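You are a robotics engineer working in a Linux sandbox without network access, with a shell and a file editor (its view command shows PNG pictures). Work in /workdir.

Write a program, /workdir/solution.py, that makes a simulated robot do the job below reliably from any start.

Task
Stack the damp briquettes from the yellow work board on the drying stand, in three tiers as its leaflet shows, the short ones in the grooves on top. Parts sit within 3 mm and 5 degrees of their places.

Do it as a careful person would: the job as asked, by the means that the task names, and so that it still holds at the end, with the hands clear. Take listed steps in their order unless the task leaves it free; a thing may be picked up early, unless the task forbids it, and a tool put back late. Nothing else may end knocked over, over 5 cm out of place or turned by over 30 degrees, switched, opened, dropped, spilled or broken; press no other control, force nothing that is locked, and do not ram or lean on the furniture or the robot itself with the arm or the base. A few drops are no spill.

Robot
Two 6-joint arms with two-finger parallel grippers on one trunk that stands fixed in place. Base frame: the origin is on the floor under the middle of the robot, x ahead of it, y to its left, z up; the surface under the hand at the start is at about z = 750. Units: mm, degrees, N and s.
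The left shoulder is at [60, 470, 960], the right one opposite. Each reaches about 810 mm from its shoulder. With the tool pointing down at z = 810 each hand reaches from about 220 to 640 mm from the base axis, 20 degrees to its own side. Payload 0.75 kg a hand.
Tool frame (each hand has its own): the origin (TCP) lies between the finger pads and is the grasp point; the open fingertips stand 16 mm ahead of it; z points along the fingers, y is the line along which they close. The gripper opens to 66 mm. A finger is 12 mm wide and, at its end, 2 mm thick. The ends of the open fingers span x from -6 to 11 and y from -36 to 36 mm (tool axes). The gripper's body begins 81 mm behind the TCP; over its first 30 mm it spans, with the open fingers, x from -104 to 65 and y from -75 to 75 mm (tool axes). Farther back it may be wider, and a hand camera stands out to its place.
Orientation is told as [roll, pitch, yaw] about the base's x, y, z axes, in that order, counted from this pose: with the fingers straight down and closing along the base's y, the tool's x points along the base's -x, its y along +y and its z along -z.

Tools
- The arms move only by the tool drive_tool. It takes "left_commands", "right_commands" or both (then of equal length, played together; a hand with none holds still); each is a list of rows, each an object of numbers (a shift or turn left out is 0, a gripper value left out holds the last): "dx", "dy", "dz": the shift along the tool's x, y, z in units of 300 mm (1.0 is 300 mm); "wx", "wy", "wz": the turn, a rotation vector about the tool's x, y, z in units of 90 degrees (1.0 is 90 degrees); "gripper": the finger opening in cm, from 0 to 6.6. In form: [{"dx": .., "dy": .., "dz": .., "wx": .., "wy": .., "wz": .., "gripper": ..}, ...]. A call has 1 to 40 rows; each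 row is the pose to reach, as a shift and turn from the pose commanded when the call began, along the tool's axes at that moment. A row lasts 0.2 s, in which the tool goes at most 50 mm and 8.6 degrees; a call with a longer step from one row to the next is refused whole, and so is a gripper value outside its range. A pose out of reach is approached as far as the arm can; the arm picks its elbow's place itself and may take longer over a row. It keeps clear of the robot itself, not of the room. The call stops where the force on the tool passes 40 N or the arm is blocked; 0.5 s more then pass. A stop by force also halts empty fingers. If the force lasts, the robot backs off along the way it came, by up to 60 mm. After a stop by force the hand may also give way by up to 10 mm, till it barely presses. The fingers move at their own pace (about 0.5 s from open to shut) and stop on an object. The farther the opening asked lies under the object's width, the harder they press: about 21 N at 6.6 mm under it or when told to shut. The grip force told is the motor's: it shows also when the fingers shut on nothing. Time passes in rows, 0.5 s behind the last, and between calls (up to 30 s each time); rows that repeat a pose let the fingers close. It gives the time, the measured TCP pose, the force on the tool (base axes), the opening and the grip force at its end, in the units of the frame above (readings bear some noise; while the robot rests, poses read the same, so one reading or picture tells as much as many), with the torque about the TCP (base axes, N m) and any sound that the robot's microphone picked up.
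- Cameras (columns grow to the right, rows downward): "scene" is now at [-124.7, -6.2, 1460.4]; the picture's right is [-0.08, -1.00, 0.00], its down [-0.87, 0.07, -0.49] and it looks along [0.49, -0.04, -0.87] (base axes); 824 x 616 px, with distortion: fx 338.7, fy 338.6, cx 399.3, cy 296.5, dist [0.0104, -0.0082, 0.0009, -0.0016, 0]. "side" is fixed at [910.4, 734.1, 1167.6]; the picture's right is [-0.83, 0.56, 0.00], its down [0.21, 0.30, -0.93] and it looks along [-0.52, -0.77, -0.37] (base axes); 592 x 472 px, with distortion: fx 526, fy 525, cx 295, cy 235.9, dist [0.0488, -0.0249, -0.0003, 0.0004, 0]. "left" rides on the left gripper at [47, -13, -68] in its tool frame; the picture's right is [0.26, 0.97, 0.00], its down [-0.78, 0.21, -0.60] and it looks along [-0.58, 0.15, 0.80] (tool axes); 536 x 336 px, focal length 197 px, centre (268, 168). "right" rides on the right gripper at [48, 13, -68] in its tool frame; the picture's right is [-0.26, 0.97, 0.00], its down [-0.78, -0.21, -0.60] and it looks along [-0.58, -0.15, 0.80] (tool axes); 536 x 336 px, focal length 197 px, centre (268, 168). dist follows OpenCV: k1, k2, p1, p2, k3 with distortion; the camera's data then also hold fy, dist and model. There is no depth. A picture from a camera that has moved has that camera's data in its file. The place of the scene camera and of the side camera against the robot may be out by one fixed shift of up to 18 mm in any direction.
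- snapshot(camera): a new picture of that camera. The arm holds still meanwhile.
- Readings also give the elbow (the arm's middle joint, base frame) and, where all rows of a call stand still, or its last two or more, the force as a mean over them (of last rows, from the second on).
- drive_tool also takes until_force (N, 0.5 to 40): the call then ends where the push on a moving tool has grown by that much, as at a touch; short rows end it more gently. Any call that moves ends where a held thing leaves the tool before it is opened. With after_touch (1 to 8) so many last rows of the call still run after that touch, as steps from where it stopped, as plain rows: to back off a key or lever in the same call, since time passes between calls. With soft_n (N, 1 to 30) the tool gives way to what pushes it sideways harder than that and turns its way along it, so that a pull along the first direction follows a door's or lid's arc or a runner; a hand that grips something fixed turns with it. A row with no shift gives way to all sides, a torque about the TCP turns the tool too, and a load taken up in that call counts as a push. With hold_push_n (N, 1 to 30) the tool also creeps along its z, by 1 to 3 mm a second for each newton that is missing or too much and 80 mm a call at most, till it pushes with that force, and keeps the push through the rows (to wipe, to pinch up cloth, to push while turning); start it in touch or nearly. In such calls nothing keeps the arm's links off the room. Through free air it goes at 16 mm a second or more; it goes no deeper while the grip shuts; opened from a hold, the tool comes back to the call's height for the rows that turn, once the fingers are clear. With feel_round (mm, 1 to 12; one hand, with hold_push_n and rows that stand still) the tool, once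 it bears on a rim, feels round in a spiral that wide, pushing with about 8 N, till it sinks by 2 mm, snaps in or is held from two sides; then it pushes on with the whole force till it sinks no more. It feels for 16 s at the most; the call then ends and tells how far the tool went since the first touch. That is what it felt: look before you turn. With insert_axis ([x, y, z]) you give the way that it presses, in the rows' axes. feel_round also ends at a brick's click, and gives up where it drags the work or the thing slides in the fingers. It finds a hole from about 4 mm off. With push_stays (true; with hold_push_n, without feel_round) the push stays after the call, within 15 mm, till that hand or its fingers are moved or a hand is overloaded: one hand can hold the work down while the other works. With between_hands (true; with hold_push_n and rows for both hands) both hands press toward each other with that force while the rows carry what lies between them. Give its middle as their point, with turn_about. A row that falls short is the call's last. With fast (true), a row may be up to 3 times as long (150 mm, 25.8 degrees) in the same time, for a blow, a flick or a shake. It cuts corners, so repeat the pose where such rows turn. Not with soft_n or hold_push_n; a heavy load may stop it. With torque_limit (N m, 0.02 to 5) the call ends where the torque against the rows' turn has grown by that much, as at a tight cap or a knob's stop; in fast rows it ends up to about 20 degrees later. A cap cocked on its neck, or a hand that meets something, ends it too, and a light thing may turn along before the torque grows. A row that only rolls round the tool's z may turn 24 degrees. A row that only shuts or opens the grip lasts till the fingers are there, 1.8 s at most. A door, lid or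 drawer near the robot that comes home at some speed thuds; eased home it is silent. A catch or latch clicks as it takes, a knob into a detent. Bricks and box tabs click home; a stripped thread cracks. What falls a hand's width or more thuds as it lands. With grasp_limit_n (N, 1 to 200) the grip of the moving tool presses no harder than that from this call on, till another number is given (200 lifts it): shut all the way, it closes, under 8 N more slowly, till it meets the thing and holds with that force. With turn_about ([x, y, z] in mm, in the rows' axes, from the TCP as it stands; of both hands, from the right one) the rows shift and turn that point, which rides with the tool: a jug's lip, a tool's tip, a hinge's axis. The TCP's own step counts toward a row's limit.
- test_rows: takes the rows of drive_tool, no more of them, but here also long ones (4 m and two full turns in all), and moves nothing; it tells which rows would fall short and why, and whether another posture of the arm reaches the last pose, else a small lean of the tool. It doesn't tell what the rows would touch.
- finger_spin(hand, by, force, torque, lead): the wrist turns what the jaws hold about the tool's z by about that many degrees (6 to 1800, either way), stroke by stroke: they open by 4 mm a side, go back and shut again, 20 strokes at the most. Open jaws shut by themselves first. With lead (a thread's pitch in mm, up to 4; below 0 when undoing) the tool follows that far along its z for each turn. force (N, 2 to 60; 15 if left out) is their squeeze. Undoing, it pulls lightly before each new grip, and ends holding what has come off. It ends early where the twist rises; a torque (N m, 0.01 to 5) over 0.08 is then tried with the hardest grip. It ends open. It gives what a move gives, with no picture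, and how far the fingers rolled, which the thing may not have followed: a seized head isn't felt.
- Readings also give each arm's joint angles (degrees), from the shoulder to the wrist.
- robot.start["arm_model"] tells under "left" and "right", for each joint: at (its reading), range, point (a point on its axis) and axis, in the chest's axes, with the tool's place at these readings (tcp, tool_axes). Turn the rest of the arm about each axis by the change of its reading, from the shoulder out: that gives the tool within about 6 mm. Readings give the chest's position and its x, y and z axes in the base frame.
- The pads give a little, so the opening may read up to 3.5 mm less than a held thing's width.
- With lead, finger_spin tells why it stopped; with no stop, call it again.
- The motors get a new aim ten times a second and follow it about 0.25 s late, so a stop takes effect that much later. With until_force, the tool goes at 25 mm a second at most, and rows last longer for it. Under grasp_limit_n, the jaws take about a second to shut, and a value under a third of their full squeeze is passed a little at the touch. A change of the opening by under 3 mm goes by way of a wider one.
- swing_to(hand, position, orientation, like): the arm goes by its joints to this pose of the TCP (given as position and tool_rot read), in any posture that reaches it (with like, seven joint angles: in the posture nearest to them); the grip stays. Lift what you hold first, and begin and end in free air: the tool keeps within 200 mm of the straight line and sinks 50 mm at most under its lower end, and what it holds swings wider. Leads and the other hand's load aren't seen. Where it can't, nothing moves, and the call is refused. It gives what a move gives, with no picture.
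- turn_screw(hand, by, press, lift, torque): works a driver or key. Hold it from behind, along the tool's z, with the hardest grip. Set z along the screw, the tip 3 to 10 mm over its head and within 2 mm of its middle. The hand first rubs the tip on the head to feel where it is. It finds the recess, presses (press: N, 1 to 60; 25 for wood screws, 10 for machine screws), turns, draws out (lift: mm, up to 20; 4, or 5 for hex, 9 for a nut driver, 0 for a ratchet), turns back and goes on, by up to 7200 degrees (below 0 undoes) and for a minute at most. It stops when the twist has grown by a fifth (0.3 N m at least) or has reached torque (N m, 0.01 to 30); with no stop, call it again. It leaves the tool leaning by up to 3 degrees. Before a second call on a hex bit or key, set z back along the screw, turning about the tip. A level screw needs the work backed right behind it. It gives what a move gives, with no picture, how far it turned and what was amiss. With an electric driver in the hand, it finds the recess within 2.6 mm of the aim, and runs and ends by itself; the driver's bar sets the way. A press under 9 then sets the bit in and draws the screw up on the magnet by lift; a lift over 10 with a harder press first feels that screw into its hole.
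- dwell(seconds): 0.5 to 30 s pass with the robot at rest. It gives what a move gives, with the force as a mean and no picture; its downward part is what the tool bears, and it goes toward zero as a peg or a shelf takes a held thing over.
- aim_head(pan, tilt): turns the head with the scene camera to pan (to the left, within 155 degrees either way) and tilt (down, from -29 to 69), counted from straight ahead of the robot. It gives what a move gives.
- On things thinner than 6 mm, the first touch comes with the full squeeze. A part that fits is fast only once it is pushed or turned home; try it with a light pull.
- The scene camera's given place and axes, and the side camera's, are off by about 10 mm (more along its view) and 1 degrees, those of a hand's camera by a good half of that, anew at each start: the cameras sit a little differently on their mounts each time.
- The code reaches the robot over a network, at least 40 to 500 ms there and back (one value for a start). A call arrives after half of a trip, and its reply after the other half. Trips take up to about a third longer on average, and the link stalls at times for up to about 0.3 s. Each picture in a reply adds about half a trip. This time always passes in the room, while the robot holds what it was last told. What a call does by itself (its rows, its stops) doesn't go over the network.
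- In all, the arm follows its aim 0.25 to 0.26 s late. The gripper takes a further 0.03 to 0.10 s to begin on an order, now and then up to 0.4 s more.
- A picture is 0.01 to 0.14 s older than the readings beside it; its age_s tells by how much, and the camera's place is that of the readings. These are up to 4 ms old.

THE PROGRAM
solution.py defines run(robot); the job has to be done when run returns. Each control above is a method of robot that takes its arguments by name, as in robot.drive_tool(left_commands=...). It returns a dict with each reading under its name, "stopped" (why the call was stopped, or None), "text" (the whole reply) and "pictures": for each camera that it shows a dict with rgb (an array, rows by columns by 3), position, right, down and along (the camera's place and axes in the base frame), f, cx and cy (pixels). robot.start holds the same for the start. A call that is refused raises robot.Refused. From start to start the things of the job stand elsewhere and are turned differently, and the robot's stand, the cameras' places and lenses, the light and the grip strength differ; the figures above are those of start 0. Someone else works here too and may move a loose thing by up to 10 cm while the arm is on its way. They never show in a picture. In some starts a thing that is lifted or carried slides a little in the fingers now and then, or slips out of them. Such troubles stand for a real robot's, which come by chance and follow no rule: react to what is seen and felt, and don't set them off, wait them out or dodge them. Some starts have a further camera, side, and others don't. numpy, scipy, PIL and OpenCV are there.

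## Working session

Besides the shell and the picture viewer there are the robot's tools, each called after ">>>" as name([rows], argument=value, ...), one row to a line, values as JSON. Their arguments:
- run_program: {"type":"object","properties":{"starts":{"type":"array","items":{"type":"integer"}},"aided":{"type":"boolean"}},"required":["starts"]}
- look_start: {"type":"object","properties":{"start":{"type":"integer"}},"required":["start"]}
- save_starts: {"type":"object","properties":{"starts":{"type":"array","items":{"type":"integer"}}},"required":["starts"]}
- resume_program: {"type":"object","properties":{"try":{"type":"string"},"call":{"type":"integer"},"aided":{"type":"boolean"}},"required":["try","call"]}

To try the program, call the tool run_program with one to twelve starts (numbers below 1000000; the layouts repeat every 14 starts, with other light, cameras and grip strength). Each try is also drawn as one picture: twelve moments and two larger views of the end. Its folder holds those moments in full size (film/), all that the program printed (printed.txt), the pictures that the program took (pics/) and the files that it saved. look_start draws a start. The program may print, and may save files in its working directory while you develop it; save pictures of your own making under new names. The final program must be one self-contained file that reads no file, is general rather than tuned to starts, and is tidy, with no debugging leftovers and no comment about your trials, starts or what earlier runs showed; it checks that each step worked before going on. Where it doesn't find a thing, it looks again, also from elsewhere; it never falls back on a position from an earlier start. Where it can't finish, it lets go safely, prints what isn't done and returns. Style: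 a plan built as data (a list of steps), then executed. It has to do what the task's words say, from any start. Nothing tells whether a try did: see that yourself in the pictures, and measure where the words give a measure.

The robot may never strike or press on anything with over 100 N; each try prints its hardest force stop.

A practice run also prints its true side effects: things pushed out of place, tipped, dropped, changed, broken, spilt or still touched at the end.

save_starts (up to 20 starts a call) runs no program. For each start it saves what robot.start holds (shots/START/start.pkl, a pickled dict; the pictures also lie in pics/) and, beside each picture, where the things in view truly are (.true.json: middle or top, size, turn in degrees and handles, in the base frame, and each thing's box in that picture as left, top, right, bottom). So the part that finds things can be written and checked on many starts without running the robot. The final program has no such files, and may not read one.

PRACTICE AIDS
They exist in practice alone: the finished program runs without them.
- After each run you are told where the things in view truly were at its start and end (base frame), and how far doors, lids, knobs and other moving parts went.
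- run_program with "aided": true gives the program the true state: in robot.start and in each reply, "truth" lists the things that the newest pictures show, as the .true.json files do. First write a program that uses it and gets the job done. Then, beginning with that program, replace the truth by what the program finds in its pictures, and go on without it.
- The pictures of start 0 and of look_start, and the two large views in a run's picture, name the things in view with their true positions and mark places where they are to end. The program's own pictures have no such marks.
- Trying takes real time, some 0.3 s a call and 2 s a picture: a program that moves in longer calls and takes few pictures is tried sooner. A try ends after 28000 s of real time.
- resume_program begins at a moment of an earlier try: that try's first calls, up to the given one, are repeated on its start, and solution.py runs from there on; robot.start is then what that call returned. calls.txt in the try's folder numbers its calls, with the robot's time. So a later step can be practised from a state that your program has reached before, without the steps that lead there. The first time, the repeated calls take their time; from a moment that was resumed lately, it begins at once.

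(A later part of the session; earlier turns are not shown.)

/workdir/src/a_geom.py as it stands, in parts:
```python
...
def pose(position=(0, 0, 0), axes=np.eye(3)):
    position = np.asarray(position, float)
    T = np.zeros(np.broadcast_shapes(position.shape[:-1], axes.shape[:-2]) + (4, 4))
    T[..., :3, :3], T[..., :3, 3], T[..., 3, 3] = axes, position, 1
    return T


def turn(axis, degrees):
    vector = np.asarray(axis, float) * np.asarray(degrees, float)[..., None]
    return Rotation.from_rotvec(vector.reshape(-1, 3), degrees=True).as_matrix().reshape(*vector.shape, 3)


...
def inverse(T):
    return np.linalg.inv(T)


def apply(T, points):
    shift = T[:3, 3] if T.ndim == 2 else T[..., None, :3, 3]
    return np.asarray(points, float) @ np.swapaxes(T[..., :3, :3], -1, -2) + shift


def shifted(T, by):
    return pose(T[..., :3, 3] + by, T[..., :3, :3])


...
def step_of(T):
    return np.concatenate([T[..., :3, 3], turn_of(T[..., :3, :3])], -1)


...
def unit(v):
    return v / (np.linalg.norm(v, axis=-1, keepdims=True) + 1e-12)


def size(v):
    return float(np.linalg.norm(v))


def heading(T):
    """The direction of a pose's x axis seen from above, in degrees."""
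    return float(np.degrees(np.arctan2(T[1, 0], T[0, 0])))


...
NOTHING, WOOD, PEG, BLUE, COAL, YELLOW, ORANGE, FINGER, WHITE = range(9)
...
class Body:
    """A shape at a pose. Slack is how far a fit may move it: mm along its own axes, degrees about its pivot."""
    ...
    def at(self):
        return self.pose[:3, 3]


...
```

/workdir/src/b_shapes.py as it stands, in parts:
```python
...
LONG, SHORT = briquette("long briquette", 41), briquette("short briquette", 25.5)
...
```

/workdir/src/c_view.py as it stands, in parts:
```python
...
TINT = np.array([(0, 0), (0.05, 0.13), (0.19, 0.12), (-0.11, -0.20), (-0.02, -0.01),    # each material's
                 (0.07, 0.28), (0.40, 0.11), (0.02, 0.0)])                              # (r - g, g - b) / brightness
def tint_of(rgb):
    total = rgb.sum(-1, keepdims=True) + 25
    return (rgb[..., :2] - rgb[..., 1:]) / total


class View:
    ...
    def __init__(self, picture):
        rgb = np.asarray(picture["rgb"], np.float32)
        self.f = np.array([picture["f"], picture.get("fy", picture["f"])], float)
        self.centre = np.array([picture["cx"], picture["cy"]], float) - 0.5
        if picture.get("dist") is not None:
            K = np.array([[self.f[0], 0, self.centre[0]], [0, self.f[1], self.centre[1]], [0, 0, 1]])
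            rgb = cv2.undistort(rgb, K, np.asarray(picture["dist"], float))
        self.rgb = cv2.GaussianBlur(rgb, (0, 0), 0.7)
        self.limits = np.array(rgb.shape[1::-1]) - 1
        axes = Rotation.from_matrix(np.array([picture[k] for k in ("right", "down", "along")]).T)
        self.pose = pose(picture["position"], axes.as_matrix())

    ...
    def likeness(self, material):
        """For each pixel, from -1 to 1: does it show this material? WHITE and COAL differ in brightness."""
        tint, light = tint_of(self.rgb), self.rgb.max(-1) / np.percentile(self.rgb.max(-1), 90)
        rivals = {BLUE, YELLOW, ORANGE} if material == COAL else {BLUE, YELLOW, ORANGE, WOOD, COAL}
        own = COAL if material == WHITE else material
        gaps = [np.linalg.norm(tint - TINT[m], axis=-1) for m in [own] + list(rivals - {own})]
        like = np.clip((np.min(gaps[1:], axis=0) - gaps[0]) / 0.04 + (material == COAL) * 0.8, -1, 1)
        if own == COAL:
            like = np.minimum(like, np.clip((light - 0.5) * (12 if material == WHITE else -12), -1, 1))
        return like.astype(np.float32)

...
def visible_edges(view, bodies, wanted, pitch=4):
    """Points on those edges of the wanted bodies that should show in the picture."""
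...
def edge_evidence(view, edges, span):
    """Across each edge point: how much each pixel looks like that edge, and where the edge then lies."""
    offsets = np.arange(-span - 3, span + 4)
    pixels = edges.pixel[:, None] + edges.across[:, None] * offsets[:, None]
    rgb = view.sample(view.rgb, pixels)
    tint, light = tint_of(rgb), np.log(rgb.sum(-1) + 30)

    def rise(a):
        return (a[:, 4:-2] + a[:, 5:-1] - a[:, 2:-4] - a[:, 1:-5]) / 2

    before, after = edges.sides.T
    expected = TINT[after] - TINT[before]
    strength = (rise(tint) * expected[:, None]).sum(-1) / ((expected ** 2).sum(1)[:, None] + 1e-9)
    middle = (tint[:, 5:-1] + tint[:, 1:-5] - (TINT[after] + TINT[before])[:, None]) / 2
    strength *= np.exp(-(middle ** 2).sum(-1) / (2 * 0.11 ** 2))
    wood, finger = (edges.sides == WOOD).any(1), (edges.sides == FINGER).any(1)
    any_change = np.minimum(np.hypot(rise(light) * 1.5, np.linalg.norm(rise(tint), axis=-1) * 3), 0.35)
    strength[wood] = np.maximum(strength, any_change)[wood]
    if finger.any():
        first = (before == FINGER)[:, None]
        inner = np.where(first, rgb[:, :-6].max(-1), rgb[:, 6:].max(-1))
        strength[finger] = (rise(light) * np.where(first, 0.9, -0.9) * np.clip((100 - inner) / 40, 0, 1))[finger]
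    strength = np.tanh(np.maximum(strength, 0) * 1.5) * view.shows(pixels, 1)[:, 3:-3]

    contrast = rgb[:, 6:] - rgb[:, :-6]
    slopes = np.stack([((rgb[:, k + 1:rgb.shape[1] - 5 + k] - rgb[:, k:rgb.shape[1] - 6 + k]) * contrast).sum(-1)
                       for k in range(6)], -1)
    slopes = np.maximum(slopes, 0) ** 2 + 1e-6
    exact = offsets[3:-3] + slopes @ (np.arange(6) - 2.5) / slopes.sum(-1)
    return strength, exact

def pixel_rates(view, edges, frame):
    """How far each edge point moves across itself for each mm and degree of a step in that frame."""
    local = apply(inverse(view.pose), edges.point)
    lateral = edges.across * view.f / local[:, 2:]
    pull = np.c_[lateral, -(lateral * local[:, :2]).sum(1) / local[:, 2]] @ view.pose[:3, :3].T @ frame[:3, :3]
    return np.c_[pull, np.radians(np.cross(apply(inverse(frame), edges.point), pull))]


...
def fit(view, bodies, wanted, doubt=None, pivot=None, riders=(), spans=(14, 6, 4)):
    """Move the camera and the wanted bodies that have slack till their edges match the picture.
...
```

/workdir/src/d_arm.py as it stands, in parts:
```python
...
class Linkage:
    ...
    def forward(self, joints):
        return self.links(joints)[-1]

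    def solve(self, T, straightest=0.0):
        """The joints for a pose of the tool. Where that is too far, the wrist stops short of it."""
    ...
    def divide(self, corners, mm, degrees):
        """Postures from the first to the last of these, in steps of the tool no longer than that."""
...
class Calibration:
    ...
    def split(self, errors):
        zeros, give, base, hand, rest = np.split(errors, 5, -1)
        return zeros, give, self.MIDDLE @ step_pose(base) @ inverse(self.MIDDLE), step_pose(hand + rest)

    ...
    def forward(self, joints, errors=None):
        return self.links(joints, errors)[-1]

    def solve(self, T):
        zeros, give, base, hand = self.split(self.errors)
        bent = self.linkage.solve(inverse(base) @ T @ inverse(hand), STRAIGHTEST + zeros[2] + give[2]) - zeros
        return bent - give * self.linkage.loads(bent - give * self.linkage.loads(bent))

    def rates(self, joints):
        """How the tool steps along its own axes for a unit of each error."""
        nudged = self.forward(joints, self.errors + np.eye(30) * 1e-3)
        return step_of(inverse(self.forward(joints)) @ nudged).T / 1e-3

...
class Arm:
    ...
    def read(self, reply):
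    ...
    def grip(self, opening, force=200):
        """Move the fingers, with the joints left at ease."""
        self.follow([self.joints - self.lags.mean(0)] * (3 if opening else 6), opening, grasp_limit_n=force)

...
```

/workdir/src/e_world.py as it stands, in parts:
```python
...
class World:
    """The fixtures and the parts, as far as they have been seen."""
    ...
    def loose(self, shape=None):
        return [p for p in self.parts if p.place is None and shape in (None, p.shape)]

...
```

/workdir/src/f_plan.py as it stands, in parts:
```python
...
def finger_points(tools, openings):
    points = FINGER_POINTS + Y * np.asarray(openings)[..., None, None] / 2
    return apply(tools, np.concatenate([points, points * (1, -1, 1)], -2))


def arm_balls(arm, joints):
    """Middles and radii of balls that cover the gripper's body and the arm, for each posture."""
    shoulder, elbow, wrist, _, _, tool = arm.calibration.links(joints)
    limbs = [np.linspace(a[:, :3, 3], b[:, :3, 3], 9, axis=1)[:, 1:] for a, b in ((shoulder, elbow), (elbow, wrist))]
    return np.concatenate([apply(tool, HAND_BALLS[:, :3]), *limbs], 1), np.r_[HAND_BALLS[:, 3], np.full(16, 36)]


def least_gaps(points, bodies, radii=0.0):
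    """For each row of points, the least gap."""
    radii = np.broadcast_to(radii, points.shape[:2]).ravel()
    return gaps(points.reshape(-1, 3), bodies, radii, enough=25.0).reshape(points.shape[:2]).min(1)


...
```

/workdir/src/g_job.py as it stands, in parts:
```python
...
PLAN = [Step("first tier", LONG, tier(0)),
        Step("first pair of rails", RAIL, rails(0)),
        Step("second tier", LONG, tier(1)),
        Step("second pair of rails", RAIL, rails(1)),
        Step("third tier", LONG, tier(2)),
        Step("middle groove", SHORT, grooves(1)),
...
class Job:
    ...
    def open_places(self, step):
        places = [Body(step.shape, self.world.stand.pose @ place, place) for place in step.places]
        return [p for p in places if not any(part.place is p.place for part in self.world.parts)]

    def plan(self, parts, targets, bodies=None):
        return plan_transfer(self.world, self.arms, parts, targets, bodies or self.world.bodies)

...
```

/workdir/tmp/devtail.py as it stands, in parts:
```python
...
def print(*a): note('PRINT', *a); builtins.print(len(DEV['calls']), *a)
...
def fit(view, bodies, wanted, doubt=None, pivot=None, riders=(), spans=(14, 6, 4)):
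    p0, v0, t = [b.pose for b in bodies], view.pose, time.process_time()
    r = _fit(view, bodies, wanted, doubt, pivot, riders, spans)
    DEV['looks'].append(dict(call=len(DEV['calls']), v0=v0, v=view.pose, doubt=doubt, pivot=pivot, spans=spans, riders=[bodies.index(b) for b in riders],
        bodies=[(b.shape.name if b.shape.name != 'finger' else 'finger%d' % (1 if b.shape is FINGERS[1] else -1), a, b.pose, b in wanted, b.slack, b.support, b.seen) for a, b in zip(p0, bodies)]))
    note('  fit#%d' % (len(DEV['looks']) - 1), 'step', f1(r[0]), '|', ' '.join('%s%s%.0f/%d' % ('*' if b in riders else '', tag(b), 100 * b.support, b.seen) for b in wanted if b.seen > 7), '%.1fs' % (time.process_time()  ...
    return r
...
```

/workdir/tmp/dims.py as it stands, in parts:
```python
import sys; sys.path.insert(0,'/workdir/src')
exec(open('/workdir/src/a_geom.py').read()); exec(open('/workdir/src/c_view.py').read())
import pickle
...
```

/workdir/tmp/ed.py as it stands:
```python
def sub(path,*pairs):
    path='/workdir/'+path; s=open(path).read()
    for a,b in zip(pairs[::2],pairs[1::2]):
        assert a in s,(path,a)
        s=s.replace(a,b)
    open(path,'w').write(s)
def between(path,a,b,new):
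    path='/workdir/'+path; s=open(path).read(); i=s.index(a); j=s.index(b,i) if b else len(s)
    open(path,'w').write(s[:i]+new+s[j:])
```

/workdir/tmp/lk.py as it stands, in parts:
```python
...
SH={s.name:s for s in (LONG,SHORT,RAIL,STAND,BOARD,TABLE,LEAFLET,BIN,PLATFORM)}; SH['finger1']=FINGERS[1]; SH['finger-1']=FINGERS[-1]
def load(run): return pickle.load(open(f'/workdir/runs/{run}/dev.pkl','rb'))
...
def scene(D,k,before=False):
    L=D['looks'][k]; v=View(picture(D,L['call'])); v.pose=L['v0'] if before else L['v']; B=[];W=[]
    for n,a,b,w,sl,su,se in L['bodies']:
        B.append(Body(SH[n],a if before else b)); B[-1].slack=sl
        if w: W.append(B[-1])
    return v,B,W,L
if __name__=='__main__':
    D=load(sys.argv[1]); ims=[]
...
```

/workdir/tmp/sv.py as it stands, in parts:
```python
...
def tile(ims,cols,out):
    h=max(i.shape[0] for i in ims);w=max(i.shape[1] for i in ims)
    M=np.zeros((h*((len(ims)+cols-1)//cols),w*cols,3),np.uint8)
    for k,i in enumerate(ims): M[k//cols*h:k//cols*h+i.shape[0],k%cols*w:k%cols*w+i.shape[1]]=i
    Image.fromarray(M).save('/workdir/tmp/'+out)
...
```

View /workdir/tmp/m1.png

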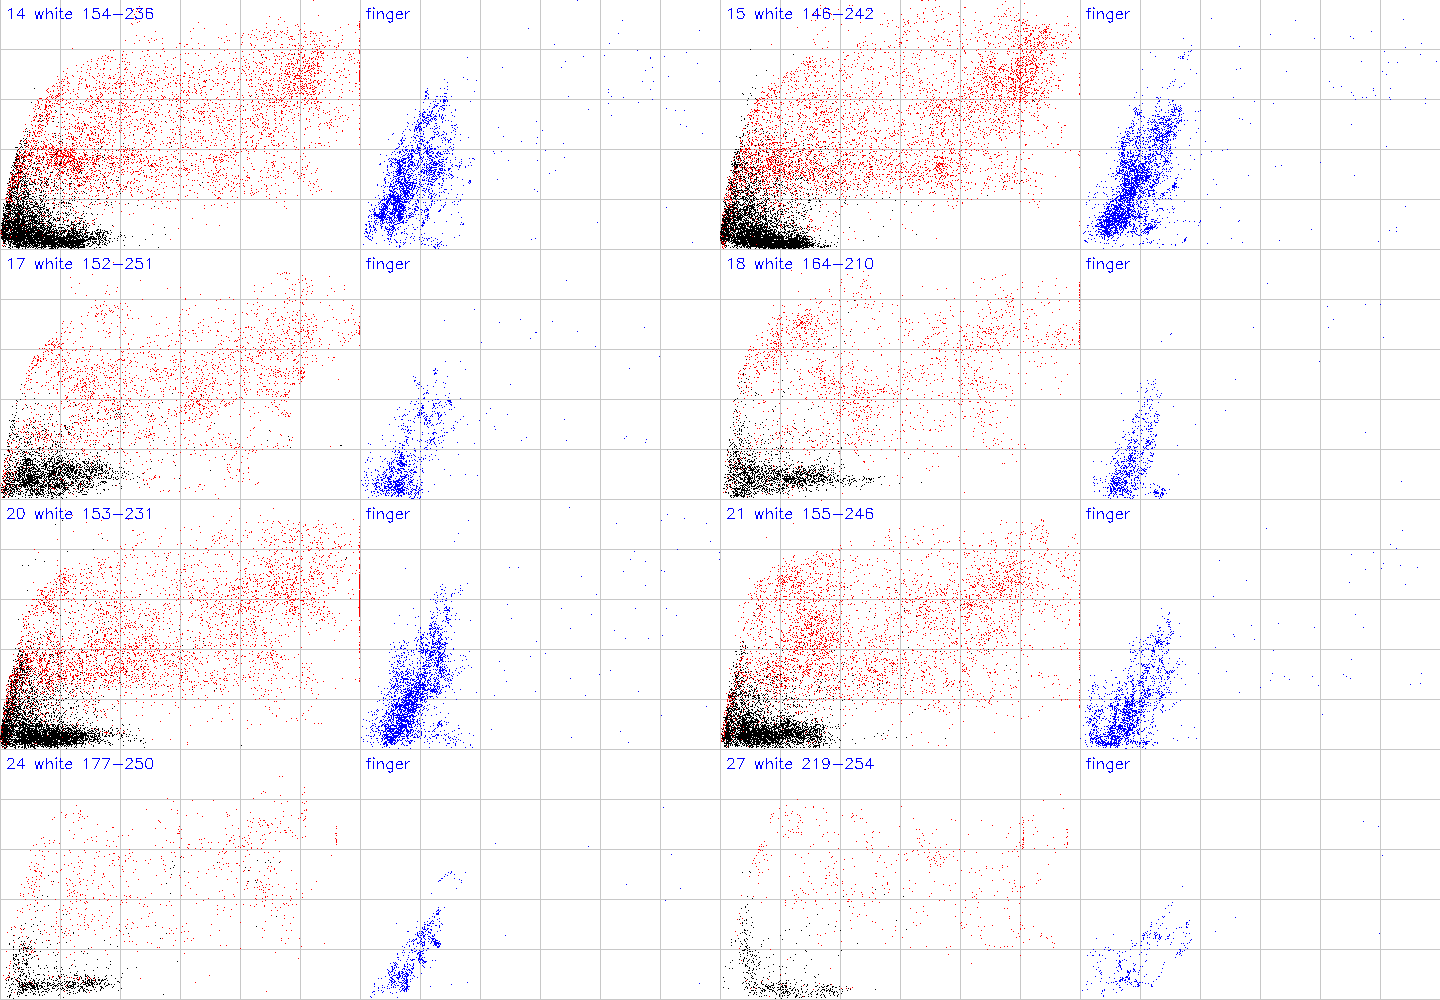

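```bash
cd /workdir/tmp && export OMP_NUM_THREADS=1 OPENBLAS_NUM_THREADS=1 && cp -r ../src ../src_009 && python3 - <<'E'
exec(open('ed.py').read())
sub('src/c_view.py','''        self.limits = np.array(rgb.shape[1::-1]) - 1
''','''        self.limits, self.white = np.array(rgb.shape[1::-1]) - 1, np.percentile(self.rgb.max(-1), 90)
''','self.rgb.max(-1) / np.percentile(self.rgb.max(-1), 90)','self.rgb.max(-1) / self.white')
between('src/c_view.py','    wood, finger = (edges.sides','    strength = np.tanh(np.max','''    any_change = np.minimum(np.hypot(rise(np.log(rgb.sum(-1) + 30)) * 1.5, np.linalg.norm(rise(tint), axis=-1) * 3), 0.35)
    strength = np.where((edges.sides == WOOD).any(1)[:, None], np.maximum(strength, any_change), strength)
    light = rgb.max(-1) / view.white + 0.01
    coloured = np.linalg.norm(tint - TINT[COAL], axis=-1) / (0.075 + 0.008 / light)
    for material, unlike in ((COAL, np.maximum(coloured, light / 0.55)), (FINGER, (light / 0.42) ** 2)):
        outward = (before == material) * 1.0 - (after == material)
        strength[outward != 0] = (rise(np.log(unlike.clip(0.6, 1.8))) * outward[:, None])[outward != 0]
''')
sub('src/c_view.py',"    tint, light = tint_of(rgb), np.log(rgb.sum(-1) + 30)\n","    tint = tint_of(rgb)\n")
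E
cat > rp.py <<'E'
# replay logged fits with the current code: rp.py kind runs...
from lk import *
kind=sys.argv[1]
for run in sys.argv[2:]:
    D=load(run); old=[];new=[];bad=[]; calls=set()
    for k,L in enumerate(D['looks']):
        names=[r[0] for r in L['bodies']]; isf=len(names)==2
        if kind=='finger':
            if not isf: continue
            v,B,W,L=scene(D,k,True)
            if len(old)==0 or L['call']-lastcall>3: rel=inverse(B[0].pose)@v.pose; rel[1,3]-=np.linalg.norm(B[0].at-B[1].at)/2; print()
            lastcall=L['call']; old.append(1)
            tool=pose((B[0].at+B[1].at)/2,B[0].pose[:3,:3]); v.pose=tool@rel
            fit(v,B,W,np.diag([5,5,5,.4,.4,.4])**2,spans=(45,14,6,4))
            print(run[9:],k,step_of(inverse(rel)@inverse(tool)@v.pose),['%.0f'%(100*b.support) for b in W],'| old',step_of(inverse(rel)@inverse(tool)@L['v'])[:3],['%.0f'%(100*r[5]) for r in L['bodies']])
        if kind=='look':
            if L['doubt'] is None or not L['riders']: continue
            calls.add(k)
            if len(calls)%3: continue
            v,B,W,L=scene(D,k,True); fit(v,B,W,L['doubt'],L['pivot'],[B[i] for i in L['riders']],L['spans'])
            for b,r in zip(B,L['bodies']):
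                if b in W and b.shape in (LONG,SHORT) and b.seen>25:
                    old.append(r[5]); new.append(b.support)
                    if b.support<0.65: bad.append('%d:%.0f>%.0f'%(k,100*r[5],100*b.support))
    if kind=='look' and old: print(run,len(old),'old',np.percentile(old,[5,25,50]),'new',np.percentile(new,[5,25,50]),bad[:14])
E
python3 rp.py finger 009_start{14,15,17,18,20,21,24,27} | cut -c1-150
```

```text
14 4 [-0.25 -6.15  8.16  0.06  0.05  0.09] ['60', '98'] | old [-0.3  -6.08  7.97] ['67', '96']
14 6 [-0.35 -5.86  7.35  0.11  0.03 -0.03] ['75', '98'] | old [-0.3  -6.05  8.01] ['56', '98']

14 8 [ 6.1  -5.54 -5.37  0.13  0.05  0.22] ['98', '73'] | old [ 3.84 -7.11  0.58] ['96', '82']
14 10 [ 5.64 -5.81 -3.87  0.14  0.07  0.12] ['98', '78'] | old [ 4.74 -6.68 -0.76] ['98', '67']

15 4 [ 3.86  5.13  5.89 -0.09  0.05  0.36] ['76', '98'] | old [3.85 5.19 5.82] ['90', '98']
15 6 [ 3.8   5.18  5.82 -0.08  0.07  0.26] ['78', '96'] | old [3.82 5.17 5.91] ['49', '95']
15 7 [ 3.77  5.28  5.45 -0.08  0.05  0.3 ] ['58', '98'] | old [3.82 5.23 5.69] ['40', '98']
15 8 [ 3.82  5.15  5.84 -0.08  0.04  0.34] ['76', '98'] | old [3.82 5.17 5.9 ] ['76', '98']

15 10 [-1.74  3.83  7.88  0.02 -0.1   0.24] ['94', '81'] | old [-1.75  3.87  7.86] ['94', '98']
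15 12 [-1.83  3.82  7.85 -0.01 -0.07  0.2 ] ['98', '74'] | old [-1.77  3.8   8.05] ['98', '80']

17 4 [  1.13  -0.29 -12.84   0.03   0.06   0.03] ['55', '98'] | old [ 2.68 -1.1  -6.8 ] ['38', '98']
17 5 [  1.17  -0.55 -11.34   0.04   0.06   0.06] ['83', '98'] | old [ 1.72 -1.33 -7.69] ['66', '98']
17 7 [  1.15  -0.29 -12.79  -0.01   0.05   0.06] ['70', '97'] | old [ 2.29 -0.99 -7.74] ['40', '98']
17 8 [  1.06  -0.23 -13.12   0.02   0.07   0.03] ['83', '95'] | old [ 2.72 -1.18 -6.99] ['36', '96']
17 9 [  1.13  -0.43 -11.72   0.06   0.05   0.01] ['73', '98'] | old [ 1.8  -1.19 -7.99] ['70', '98']

17 11 [ 3.82  0.54 -7.74  0.06 -0.03  0.12] ['98', '82'] | old [ 3.8   0.54 -7.7 ] ['98', '82']
17 13 [ 3.59  0.26 -6.37  0.06  0.01  0.02] ['98', '78'] | old [ 3.75  0.51 -7.23] ['98', '71']

18 4 [-0.44 -2.39  1.8   0.01  0.03  0.04] ['67', '98'] | old [-0.43 -2.39  1.8 ] ['69', '98']
18 6 [-0.58 -2.25  1.82  0.07  0.05 -0.02] ['88', '98'] | old [-0.55 -2.42  1.98] ['76', '98']

18 8 [-4.22 -0.79 -3.23  0.   -0.07 -0.14] ['98', '49'] | old [-4.19 -0.83 -3.28] ['98', '60']
18 10 [-4.21 -0.92 -2.65  0.04 -0.09 -0.08] ['98', '70'] | old [-4.21 -0.87 -3.08] ['98', '74']

20 7 [ 0.39  1.45  3.5  -0.01  0.03 -0.04] ['79', '98'] | old [0.39 1.47 3.5 ] ['92', '98']
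20 9 [ 0.44  1.44  3.71  0.01  0.02 -0.06] ['81', '98'] | old [0.4  1.4  3.81] ['51', '98']

20 11 [-2.69 -0.89  5.79  0.08 -0.12  0.88] ['98', '75'] | old [-2.68 -0.75  5.76] ['96', '90']
20 13 [-2.92 -0.81  5.6   0.09 -0.01  0.65] ['98', '80'] | old [-2.68 -0.87  6.17] ['98', '80']

21 4 [-7.57 -0.22  4.2  -0.1  -0.12  0.12] ['73', '98'] | old [-5.02 -1.73 10.24] ['73', '98']
21 6 [-7.42 -0.26  4.95 -0.05 -0.09  0.06] ['68', '98'] | old [-6.29 -1.4   8.44] ['68', '98']

21 8 [-0.98  1.97 -6.73  0.09 -0.07  0.05] ['98', '66'] | old [-3.2  -0.14  1.13] ['94', '76']
21 10 [-0.95  1.6  -5.63  0.07 -0.07 -0.03] ['98', '80'] | old [-2.13  0.01  0.92] ['98', '76']

24 4 [-2.96  2.73  2.12 -0.04 -0.01  0.14] ['57', '98'] | old [-0.93  1.73  8.62] ['33', '98']
24 5 [-2.98  2.73  2.33 -0.02  0.01  0.08] ['82', '98'] | old [-1.9   1.69  7.31] ['50', '98']
24 6 [-3.    2.81  1.56 -0.08  0.    0.11] ['88', '98'] | old [-1.43  1.83  7.55] ['35', '98']
24 7 [-2.94  2.65  2.12 -0.08 -0.02  0.13] ['70', '100'] | old [-2.95  2.71  2.09] ['60', '100']
24 9 [-3.01  2.81  2.04 -0.04  0.01  0.09] ['74', '98'] | old [-2.97  2.73  2.15] ['56', '98']

24 11 [-1.16 -0.47 -1.62  0.02 -0.    0.02] ['98', '61'] | old [-1.16 -0.49 -1.55] ['98', '75']
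24 13 [-1.27 -0.55 -1.29  0.   -0.02  0.1 ] ['98', '67'] | old [-1.29 -0.5  -1.37] ['98', '67']

27 7 [-2.96  4.51  0.54  0.01  0.13 -0.34] ['87', '98'] | old [-0.36  2.49  7.68] ['81', '96']
27 9 [-2.8   4.48  0.76  0.03  0.03 -0.18] ['82', '98'] | old [-1.62  2.73  6.62] ['62', '89']

27 11 [10.04  3.76 -6.4  -0.05  0.09 -0.04] ['98', '95'] | old [ 7.77  1.99 -0.73] ['91', '77']
27 13 [ 9.72  3.58 -5.25 -0.03  0.08  0.  ] ['98', '88'] | old [ 8.76  2.6  -2.31] ['95', '61']
```

```bash
cd /workdir/tmp && export OMP_NUM_THREADS=1 OPENBLAS_NUM_THREADS=1 && (python3 rp.py look 009_start{14,17,20,24} > o1.txt & python3 rp.py look 009_start{15,18,21,27} > o2.txt; wait; cat o1.txt o2.txt)
```

```text
009_start14 89 old [0.56 0.82 0.89] new [0.56 0.74 0.89] ['69:65>54', '80:67>59', '100:56>50', '115:50>34', '115:79>64', '130:75>64', '244:74>55', '310:49>58', '367:92>50', '400:57>63']
009_start17 54 old [0.03 0.74 0.83] new [0.03 0.68 0.84] ['84:80>49', '95:67>59', '139:64>37', '139:73>59', '139:82>64', '154:79>62', '163:0>0', '163:3>3', '163:4>7', '172:0>0', '172:3>3', '172:4>7']
009_start20 82 old [0.54 0.76 0.88] new [0.38 0.68 0.85] ['72:68>55', '84:85>57', '84:54>37', '88:38>34', '103:59>39', '103:62>44', '109:68>60', '109:65>38', '109:70>62', '118:66>48', '118:31>17', '133:45>23', '157:65>65', '309:87>62']
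009_start24 28 old [0.   0.25 0.64] new [0.02 0.52 0.69] ['55:75>40', '62:0>1', '62:25>52', '62:58>54', '62:63>65', '62:5>6', '71:1>5', '71:23>52', '71:54>57', '71:2>3', '80:30>52', '80:51>61', '80:64>62', '80:5>0']
009_start15 97 old [0.44 0.77 0.87] new [0.39 0.74 0.87] ['66:84>58', '71:78>62', '77:87>62', '95:71>29', '95:38>19', '118:47>31', '118:59>51', '124:44>36', '124:55>53', '132:68>47', '156:85>63', '191:53>45', '197:30>26', '386:60>55']
009_start18 36 old [0.   0.69 0.84] new [0.   0.74 0.85] ['18:50>49', '60:63>57', '81:0>0', '92:0>0', '103:0>0']
009_start21 75 old [0.6  0.8  0.88] new [0.46 0.74 0.9 ] ['148:76>48', '148:76>57', '168:63>50', '208:78>34', '255:50>34', '255:54>42', '279:66>63', '279:44>36', '327:81>61', '327:81>58', '333:83>61', '333:78>57']
009_start27 12 old [0.29 0.43 0.77] new [0.29 0.43 0.85] ['42:26>33', '42:46>41', '42:34>43', '57:30>25']
```

```bash
cd /workdir/tmp && export OMP_NUM_THREADS=1 OPENBLAS_NUM_THREADS=1 && python3 - <<'E'
exec(open('ed.py').read())
sub('src/c_view.py','''        strength[outward != 0] = (rise(np.log(unlike.clip(0.6, 1.8))) * outward[:, None])[outward != 0]
''','''        change = rise(np.log(unlike.clip(0.6, 1.8))) * outward[:, None]
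        strength[outward != 0] = np.maximum(change, strength * (material == COAL))[outward != 0]
''')
E
cat > ev.py <<'E'
# refit & draw matched (green) / unmatched (red) edge points: ev.py cols scale run:fit ...
from lk import *
def draw2(v,B,W,k,gamma=0.6):
    im=cv2.resize((255*(np.clip(v.rgb,0,255)/255)**gamma).astype(np.uint8),None,fx=k,fy=k,interpolation=cv2.INTER_CUBIC)
    e=visible_edges(v,B,W); s,x=edge_evidence(v,e,4); pick=(s**2*np.exp(-np.arange(-4,5)**2/(8*1.2**2))).argmax(1); n=np.arange(len(s))
    for p,st,ex in zip(e.pixel,s[n,pick],x[n,pick]):
        q=(p+.5)*k-.5; cv2.circle(im,(int(q[0]*8),int(q[1]*8)),int(6*k),(255,0,0) if st<=.3 else (0,255,0) if abs(ex)<2 else (255,0,255),-1,cv2.LINE_AA,3)
    return np.ascontiguousarray(im)
if __name__=='__main__':
    ims=[];cache={}
    for spec in sys.argv[3:]:
        run,a=spec.split(':'); D=cache.get(run) or cache.setdefault(run,load(run)); v,B,W,L=scene(D,int(a),True)
        fit(v,B,W,L['doubt'],L['pivot'],[B[i] for i in L['riders']],L['spans'])
        im=draw2(v,B,W,float(sys.argv[2])); cv2.putText(im,spec[9:]+' '+' '.join('%s%.0f/%d'%(b.shape.name[:2],100*b.support,b.seen) for b in W if b.seen>15),(5,18),0,0.5,(255,255,255),2); ims.append(im)
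    tile(ims,int(sys.argv[1]),'m1.png')
E
python3 ev.py 2 1.7 009_start20:109 009_start20:133 009_start15:95 009_start24:62 && echo ok
```

```text
ok
```

View /workdir/tmp/m1.png

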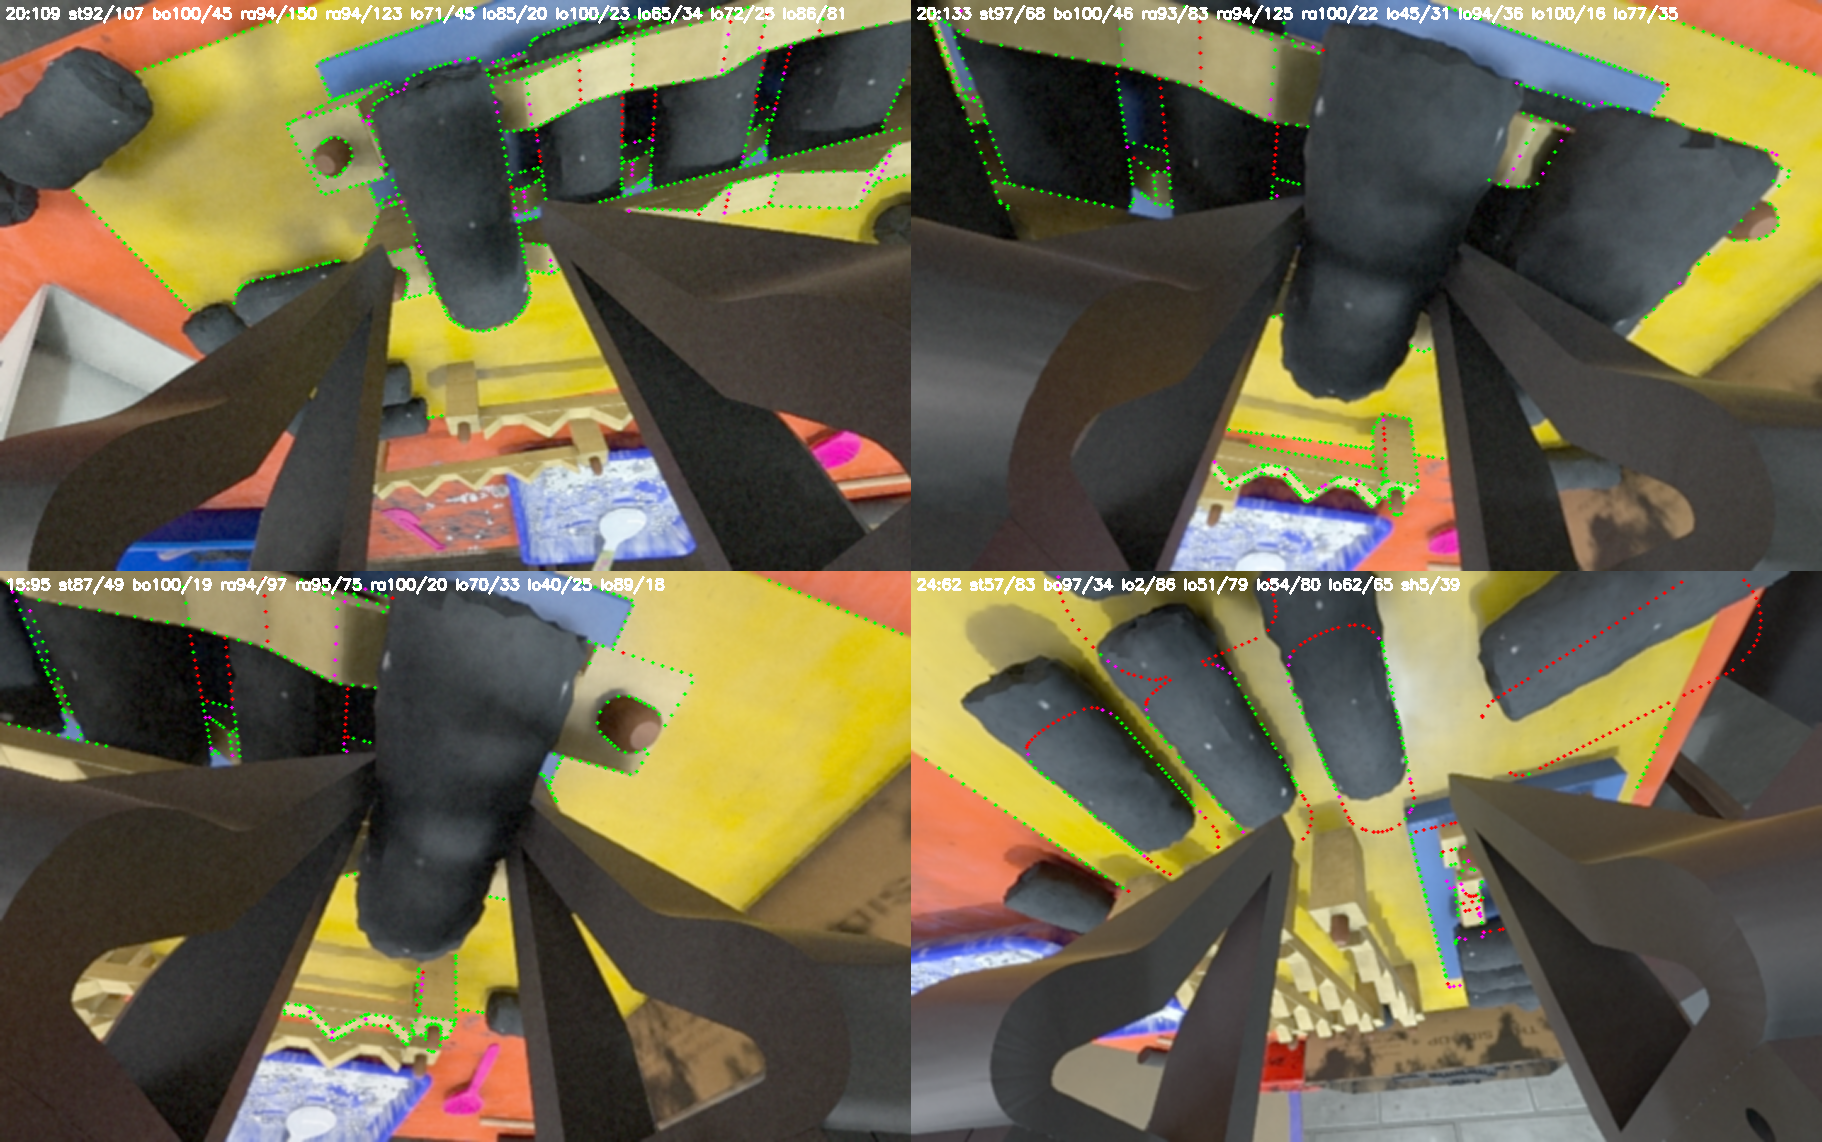

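```bash
cd /workdir && export OMP_NUM_THREADS=1 OPENBLAS_NUM_THREADS=1 && grep -v "0.0 0.0 0.0 0.0 0.0 0.0 |" runs/009_start15/log.txt | awk '$1>=672' | cut -c1-200 | head -42; cd tmp; cat > st2.py <<'E'
from lk import *
for s in (14,15,20,21,18):
    D=load('009_start%d'%s); S={'stand':[],'board':[],'rail':[]}; tot=[]
    for k,L in enumerate(D['looks']):
        if L['doubt'] is None or not L['riders']: continue
        for r in L['bodies']:
            if r[3] and r[0] in S and r[6]>25: S[r[0]].append(r[5])
        tot.append(sum(r[6]*r[5] for r in L['bodies'] if r[3]))
    print(s,{k:np.percentile(v,[0,1,5,50]).round(2).tolist() for k,v in S.items()},np.percentile(tot,[0,5,50]))
E
python3 st2.py
```

```text
673 1180     drive r 24 miss -0.7 -0.9 -0.6 -0.0 0.2 0.4 dq 75.65 59.79 -29.49 1.21 -29.10 46.91 err -0.09 -0.03 0.18 0.13 0.06 -0.49 F 1 0 2
674 1180   fit#497 step 0.1 0.0 -0.2 -0.0 0.0 0.0 | st97/39 bo100/96 sh98/63 sh93/46 0.1s
675 1183     drive r 6 miss -2.7 0.3 -2.4 -0.3 0.5 0.1 dq 0.26 3.82 1.44 -0.14 -5.49 0.79 err 0.19 0.26 0.01 0.04 0.36 0.10 F -1 -0 1
676 1183   fit#502 step -0.0 0.0 -0.1 0.0 0.0 -0.0 | bo100/69 sh96/70 sh84/45 0.1s
677 1185     drive r 4 miss -1.0 1.5 -1.5 0.2 -0.2 0.0 dq -0.19 2.71 1.04 -0.02 -4.41 0.14 err 0.19 0.02 0.29 0.05 -0.56 0.15 F -1 1 2
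678 1186     drive r 1 miss 0.2 -0.1 0.1 0.1 0.0 0.1 dq -0.17 0.14 0.03 -0.09 -0.13 -0.05 err -0.05 -0.01 0.01 0.09 -0.03 -0.17 F -0 0 3
679 1188    grip (0, 16) 54.3 14.1
680 1189     drive r 4 miss -2.0 -1.5 -9.9 -0.8 0.9 -0.1 dq -0.02 -2.99 -0.79 -0.00 3.79 -0.01 err 0.03 1.26 -0.25 -0.08 0.19 0.13 F -0 0 -5
680 1189 PUT right short 381 52 939 hd 0 place z -0.00 0.54 -0.84 grip 0.0 3.8 6.0 q 53 47 54 25 55 -47
681 1194     drive r 16 miss -0.9 -0.0 1.9 -0.1 -0.1 -0.1 dq 17.08 -6.07 -16.59 22.79 -3.77 -52.37 err 0.13 -0.22 -0.00 -0.27 0.10 0.35 F 7 8 1
682 1194   fit#503 step -0.1 0.0 0.2 -0.0 0.0 -0.0 | bo100/49 RA96/9 RA97/11 LO89/35 LO63/41 0.4s
682 1194    inhand 4.2 0.0 6.3 axis 0.000 -1.000 0.000 up -0.00 -0.00 -1.00 w 54.3
683 1196     drive r 4 miss 0.6 -0.3 1.0 0.1 -0.1 0.1 dq -0.12 0.92 3.29 1.27 -3.83 -2.20 err -0.07 -0.10 0.03 0.05 -0.03 -0.19 F 0 1 2
684 1197     drive r 1 miss 0.9 -0.0 1.8 0.2 -0.1 -0.2 dq 0.08 0.23 0.11 0.00 -0.14 0.09 err -0.07 -0.12 -0.08 -0.02 -0.04 0.14 F -2 -2 4
685 1198     drive r 1 miss 1.0 -0.5 1.6 0.1 0.0 -0.2 dq 0.07 0.12 0.08 -0.03 0.03 -0.10 err -0.11 -0.12 -0.06 0.00 0.06 0.16 F -2 -4 4
686 1199     drive r 1 miss 1.4 -0.1 1.5 0.1 0.0 -0.3 dq 0.11 0.12 0.06 0.00 -0.06 -0.15 err -0.11 -0.01 -0.22 -0.07 0.07 0.30 F -6 -9 5
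687 1199   fit#505 step 0.0 -0.0 0.1 -0.0 0.0 -0.0 | bo100/40 LO49/41 LO31/13 0.2s
687 1199    inhand 4.2 0.0 6.5 axis 0.001 -1.000 0.000 up 0.00 -0.00 -1.00 w 54.3
688 1201     drive r 1 miss 1.3 -0.2 1.0 0.1 -0.0 -0.2 dq 0.10 0.04 0.09 0.00 0.11 -0.20 err -0.10 0.00 -0.18 -0.06 0.04 0.16 F -2 -3 5
689 1202     drive r 1 miss -1.7 -0.0 -2.6 -0.2 0.2 -0.1 dq 0.10 0.03 0.10 0.00 0.06 -0.13 err 0.14 0.00 0.43 0.05 -0.24 0.11 F 1 1 5
690 1203     drive r 1 miss -0.1 0.1 -1.3 0.1 -0.2 0.3 dq -0.13 -0.15 -0.11 0.06 -0.13 -0.26 err 0.01 0.03 0.23 0.12 -0.28 -0.45 F 4 5 -1
691 1203   fit#507 step -0.1 -0.0 -0.1 0.0 0.0 -0.0 | bo100/40 LO42/38 LO12/8 0.2s
691 1203    inhand 4.3 0.0 6.7 axis 0.001 -1.000 0.000 up 0.00 -0.00 -1.00 w 54.3
692 1204    grip (62.3,) 62.4 0.1
693 1206     drive r 5 miss -1.4 0.9 -2.0 -0.1 0.1 0.0 dq -1.50 -5.11 2.32 -0.07 3.15 -0.29 err 0.20 0.12 0.14 -0.07 -0.17 0.16 F 7 8 -1
694 1206   fit#509 step 0.1 -0.0 -0.3 0.0 0.0 0.0 | bo100/52 LO76/46 LO67/36 sh75/8 0.4s
694 1206 PLACED SH 0.1 -0.0 -0.2 0.6d lags -0.17 0.09 0.18 -0.10 -0.30 -0.04 0.22 1.93 0.94 0.01 0.10 0.36
696 1214     drive r 28 miss -3.2 1.8 8.0 -0.5 -1.0 -0.2 dq -91.34 -53.65 38.08 -24.63 39.92 7.37 err -0.37 -1.14 -0.65 0.26 0.70 -0.13 F 3 -3 3
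696 1214 SCENE
697 1214 SURVEY [0, 1, 0] cpu 140
697 1214 TAKE right short 578 -197 777 hd -0  z 0.00 0.00 -1.00 grip 0.0 3.8 6.0 q 28 70 35 1 75 -61
697 1214 PRINT outer grooves: the right arm has no free way
697 1214 SCENE
698 1214 SURVEY [0, 1, 0] cpu 143
698 1214 TAKE right short 579 -198 777 hd -0  z 0.00 0.00 -1.00 grip 0.0 3.8 6.0 q 28 70 35 1 75 -61
698 1214 PRINT outer grooves: the right arm has no free way
698 1214 SCENE
699 1214 SURVEY [0, 1, 0] cpu 145
699 1214 TAKE right short 580 -198 777 hd -0  z 0.00 0.00 -1.00 grip 0.0 3.8 6.0 q 28 70 35 1 75 -61
699 1214 PRINT outer grooves: the right arm has no free way
699 1214 SCENE
700 1214 SURVEY [0, 1, 0] cpu 149
14 {'stand': [0.64, 0.77, 0.86, 0.95], 'board': [0.86, 0.91, 0.96, 1.0], 'rail': [0.69, 0.8, 0.87, 0.93]} [  7.   84.8 320.4]
15 {'stand': [0.71, 0.73, 0.86, 0.96], 'board': [0.97, 0.97, 0.98, 1.0], 'rail': [0.59, 0.76, 0.83, 0.93]} [ 53.    72.15 290.4 ]
20 {'stand': [0.74, 0.82, 0.88, 0.95], 'board': [0.64, 0.92, 0.99, 1.0], 'rail': [0.75, 0.86, 0.88, 0.94]} [  0.    78.71 255.9 ]
21 {'stand': [0.58, 0.65, 0.82, 0.94], 'board': [0.68, 0.68, 0.71, 0.98], 'rail': [0.25, 0.83, 0.86, 0.92]} [111.   158.37 382.4 ]
18 {'stand': [0.84, 0.85, 0.89, 0.94], 'board': [0.71, 0.71, 0.71, 0.93], 'rail': [0.78, 0.79, 0.83, 0.92]} [ 69.   85.  457.6]
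```

```bash
cd /workdir/tmp && export OMP_NUM_THREADS=1 OPENBLAS_NUM_THREADS=1 && cat > jb.py <<'E'
# offline Job from a logged state: job=job_at(run, call)
from lk import *
exec(open('/workdir/src/g_job.py').read())
ALL_PLACES=[p for s in PLAN for p in s.places]
def job_at(D,call):
    class R: start=D['start']; Refused=Exception
    job=Job(R); s=D['end'] if call is None else D['states'][max(k for k in D['states'] if k<=call)]
    def body(n,T,i,extra): return Body(SH[n],np.array(T),None if i is None else ALL_PLACES[i])
    w=job.world=World.__new__(World); job.eye=s['eye']; w.ruled_out=[]
    w.stand,w.board,w.table,w.platform=[body(*b) for b in s['fixed']]; w.clutter=[body(*b) for b in s['clutter']]; w.parts=[body(*b) for b in s['parts']]
    for a,d in zip(job.arms,s['arms']):
        a.calibration.errors,a.calibration.doubt,a.lags,a.mount,a.aim,a.joints,a.width=(d[k] for k in ('errors','doubt','lags','mount','aim','joints','width'))
    return job
E
cat > r1.py <<'E'
from jb import *
D=load('009_start15'); job=job_at(D,697); w=job.world; arm=job.arms[1]
ch=job.plan(w.loose(SHORT),job.open_places(PLAN[-1])); h=ch[0]; T=h.target.pose@h.turn@h.grip.pose
goal=arm.calibration.solve(T@pose(-75*Z)); print(goal,arm.calibration.forward(goal)[:3,3],(T@pose(-75*Z))[:3,3])
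for up,down in ((0,0),(0,60),(100,100),(0,210),(210,210)):
    r=lambda j,hh: arm.calibration.solve(shifted(arm.calibration.forward(j),hh*Z)) if hh else j
    path=arm.linkage.divide([arm.joints,r(arm.joints,up),r(goal,down),goal],18,6); m,ra=arm_balls(arm,path); pts=finger_points(arm.calibration.forward(path),66)
    print(up,down,[(b.shape.name,least_gaps(m,[b],ra).min().round(),least_gaps(pts,[b]).min().round()) for b in w.bodies if min(least_gaps(m,[b],ra).min(),least_gaps(pts,[b]).min())<20])
print([(b.shape.name,b.at,heading(b.pose)) for b in w.clutter])
E
python3 r1.py
```

```text
[ 28.43  65.41  30.22   1.23  84.52 -60.87] [ 578.19 -193.2   857.75] [ 578.19 -193.2   857.75]
0 0 [('leaflet', np.float64(-29.0), np.float64(-5.0))]
0 60 [('leaflet', np.float64(-16.0), np.float64(-4.0))]
100 100 [('leaflet', np.float64(-9.0), np.float64(-3.0))]
0 210 [('leaflet', np.float64(-9.0), np.float64(20.0))]
210 210 [('leaflet', np.float64(-9.0), np.float64(19.0))]
[('bin', array([476.68, 593.84, 750.  ]), 0.2866941230287076), ('leaflet', array([ 479.05, -523.98,  750.  ]), 20.999999999999996)]
```

```bash
cd /workdir/tmp && export OMP_NUM_THREADS=1 OPENBLAS_NUM_THREADS=1 && cat > st3.py <<'E'
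from lk import *
import collections
R=collections.defaultdict(list)
for s in map(int,sys.argv[1:]):
    D=load('009_start%d'%s); n=0
    for k,L in enumerate(D['looks']):
        if L['doubt'] is None or not L['riders']: continue
        n+=1
        if n%2: continue
        v,B,W,L=scene(D,k)
        for b,r in zip(B,L['bodies']):
            if not(r[3] and b.shape in (LONG,SHORT) and r[5]>.7 and r[6]>55 and size(b.at-v.pose[:3,3])<175): continue
            z=min((767.5,776.5,804.5,860.5,916.5),key=lambda z:abs(z-b.at[2]))
            if abs(z-b.at[2])>3 or abs(b.pose[2,0])>.03: continue
            b.pose=shifted(b.pose,(z-b.at[2])*Z); b.slack=np.array([3,3,.01,.01,.01,3]); fit(v,B,[b],spans=(5,4))
            e=visible_edges(v,B,[b]); st,x=edge_evidence(v,e,4); pick=(st**2*np.exp(-np.arange(-4,5)**2/(8*2.5**2))).argmax(1); i=np.arange(len(st))
            out=np.where(e.sides[:,0]==COAL,1,-1); rates=pixel_rates(v,e,b.pose); P=apply(inverse(b.pose),e.point); H=b.shape.corners[:,0].max()
            rad=unit(P*(0,1,1)); A=np.c_[rates[:,[0,1,5]],(rates[:,:3]*rad).sum(1)*(abs(P[:,0])<H-1),(rates[:,:3]*rad).sum(1)*(abs(P[:,0])>=H-1),rates[:,0]*np.sign(P[:,0])*(abs(P[:,0])>H-6)]
            w=(st[i,pick]>.4)*1.0; y=x[i,pick]
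            N=A.T@(A*w[:,None]); g=A.T@(w*y); K=N[3:,:3]@np.linalg.inv(N[:3,:3]+1e-3*np.eye(3))
            R[b.shape.name,'loose' if z<800 else 'stack',s].append((N[3:,3:]-K@N[:3,3:],g[3:]-K@g[:3]))
for key in sorted(R): 
    N=sum(a for a,_ in R[key]); g=sum(a for _,a in R[key]); print(key,len(R[key]),'dr, dr_end, dlen',np.linalg.solve(N+1e-3*np.eye(3),g))
E
(python3 st3.py 14 20 > o1.txt & python3 st3.py 15 21 18 > o2.txt; wait; sort o1.txt o2.txt)
```

```text
('long briquette', 'loose', 14) 19 dr, dr_end, dlen [ 0.14 -0.04  0.13]
('long briquette', 'loose', 15) 17 dr, dr_end, dlen [ 0.06 -0.25  0.32]
('long briquette', 'loose', 18) 7 dr, dr_end, dlen [ 0.06 -0.44  0.22]
('long briquette', 'loose', 20) 18 dr, dr_end, dlen [ 0.11 -0.51  0.47]
('long briquette', 'loose', 21) 12 dr, dr_end, dlen [ 0.1  -0.47  0.41]
('long briquette', 'stack', 14) 13 dr, dr_end, dlen [ 0.25 -0.25  0.39]
('long briquette', 'stack', 15) 19 dr, dr_end, dlen [0.28 0.19 0.38]
('long briquette', 'stack', 18) 5 dr, dr_end, dlen [0.31 0.44 0.52]
('long briquette', 'stack', 20) 11 dr, dr_end, dlen [ 0.29 -0.28  0.55]
('long briquette', 'stack', 21) 13 dr, dr_end, dlen [ 0.28 -0.12  0.39]
('short briquette', 'loose', 14) 2 dr, dr_end, dlen [0.06 0.59 0.12]
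('short briquette', 'loose', 15) 8 dr, dr_end, dlen [0.01 0.05 0.27]
('short briquette', 'loose', 20) 4 dr, dr_end, dlen [0.08 0.03 0.25]
('short briquette', 'loose', 21) 1 dr, dr_end, dlen [ 0.2   0.12 -0.07]
```

```bash
cd /workdir/tmp && export OMP_NUM_THREADS=1 OPENBLAS_NUM_THREADS=1 && grep -n "PLACED SH" -B1 ../runs/009_start20/log.txt | grep "fit#" | cut -c1-120;  awk '$1>=581 && /fit#/ && /RA|LO/' ../runs/009_start20/log.txt | cut -c1-120 | head -5; python3 ev.py 2 1.7 009_start15:503 009_start15:509 009_start20:342 009_start20:348 && echo ok
```

```text
824-508 808   fit#348 step 0.0 0.1 -0.3 -0.0 0.0 0.0 | bo100/53 LO78/49 LO97/32 LO100/8 sh90/10 0.4s
873-534 849   fit#372 step 0.2 -0.1 -0.3 -0.0 0.0 0.0 | bo100/53 RA100/20 LO92/38 LO90/51 LO100/26 sh78/9 0.6s
998-598 956   fit#434 step 0.2 0.3 -0.2 0.0 0.0 -0.0 | bo99/89 RA93/19 LO100/26 LO100/24 LO100/32 sh100/8 LO91/57 SH92/1
583 940   fit#417 step -0.0 0.3 -0.5 0.1 0.0 -0.0 | bo100/75 RA78/23 LO94/18 LO100/23 LO91/65 0.6s
588 946   fit#419 step 0.0 -0.0 -0.2 0.0 -0.0 -0.0 | bo100/60 RA89/9 RA91/19 LO80/30 LO57/14 LO93/14 LO70/57 SH73/15 0.4
592 950   fit#430 step 0.1 -0.0 -0.1 0.0 -0.0 -0.0 | bo100/57 RA100/8 RA91/17 LO78/32 LO57/14 LO88/16 LO62/55 SH88/16 0.
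595 953   fit#432 step -0.1 0.0 0.0 0.0 -0.0 0.0 | bo100/58 RA82/16 LO77/31 LO54/13 LO77/13 LO67/58 SH100/17 0.4s
598 956   fit#434 step 0.2 0.3 -0.2 0.0 0.0 -0.0 | bo99/89 RA93/19 LO100/26 LO100/24 LO100/32 sh100/8 LO91/57 SH92/13 0.
ok
```

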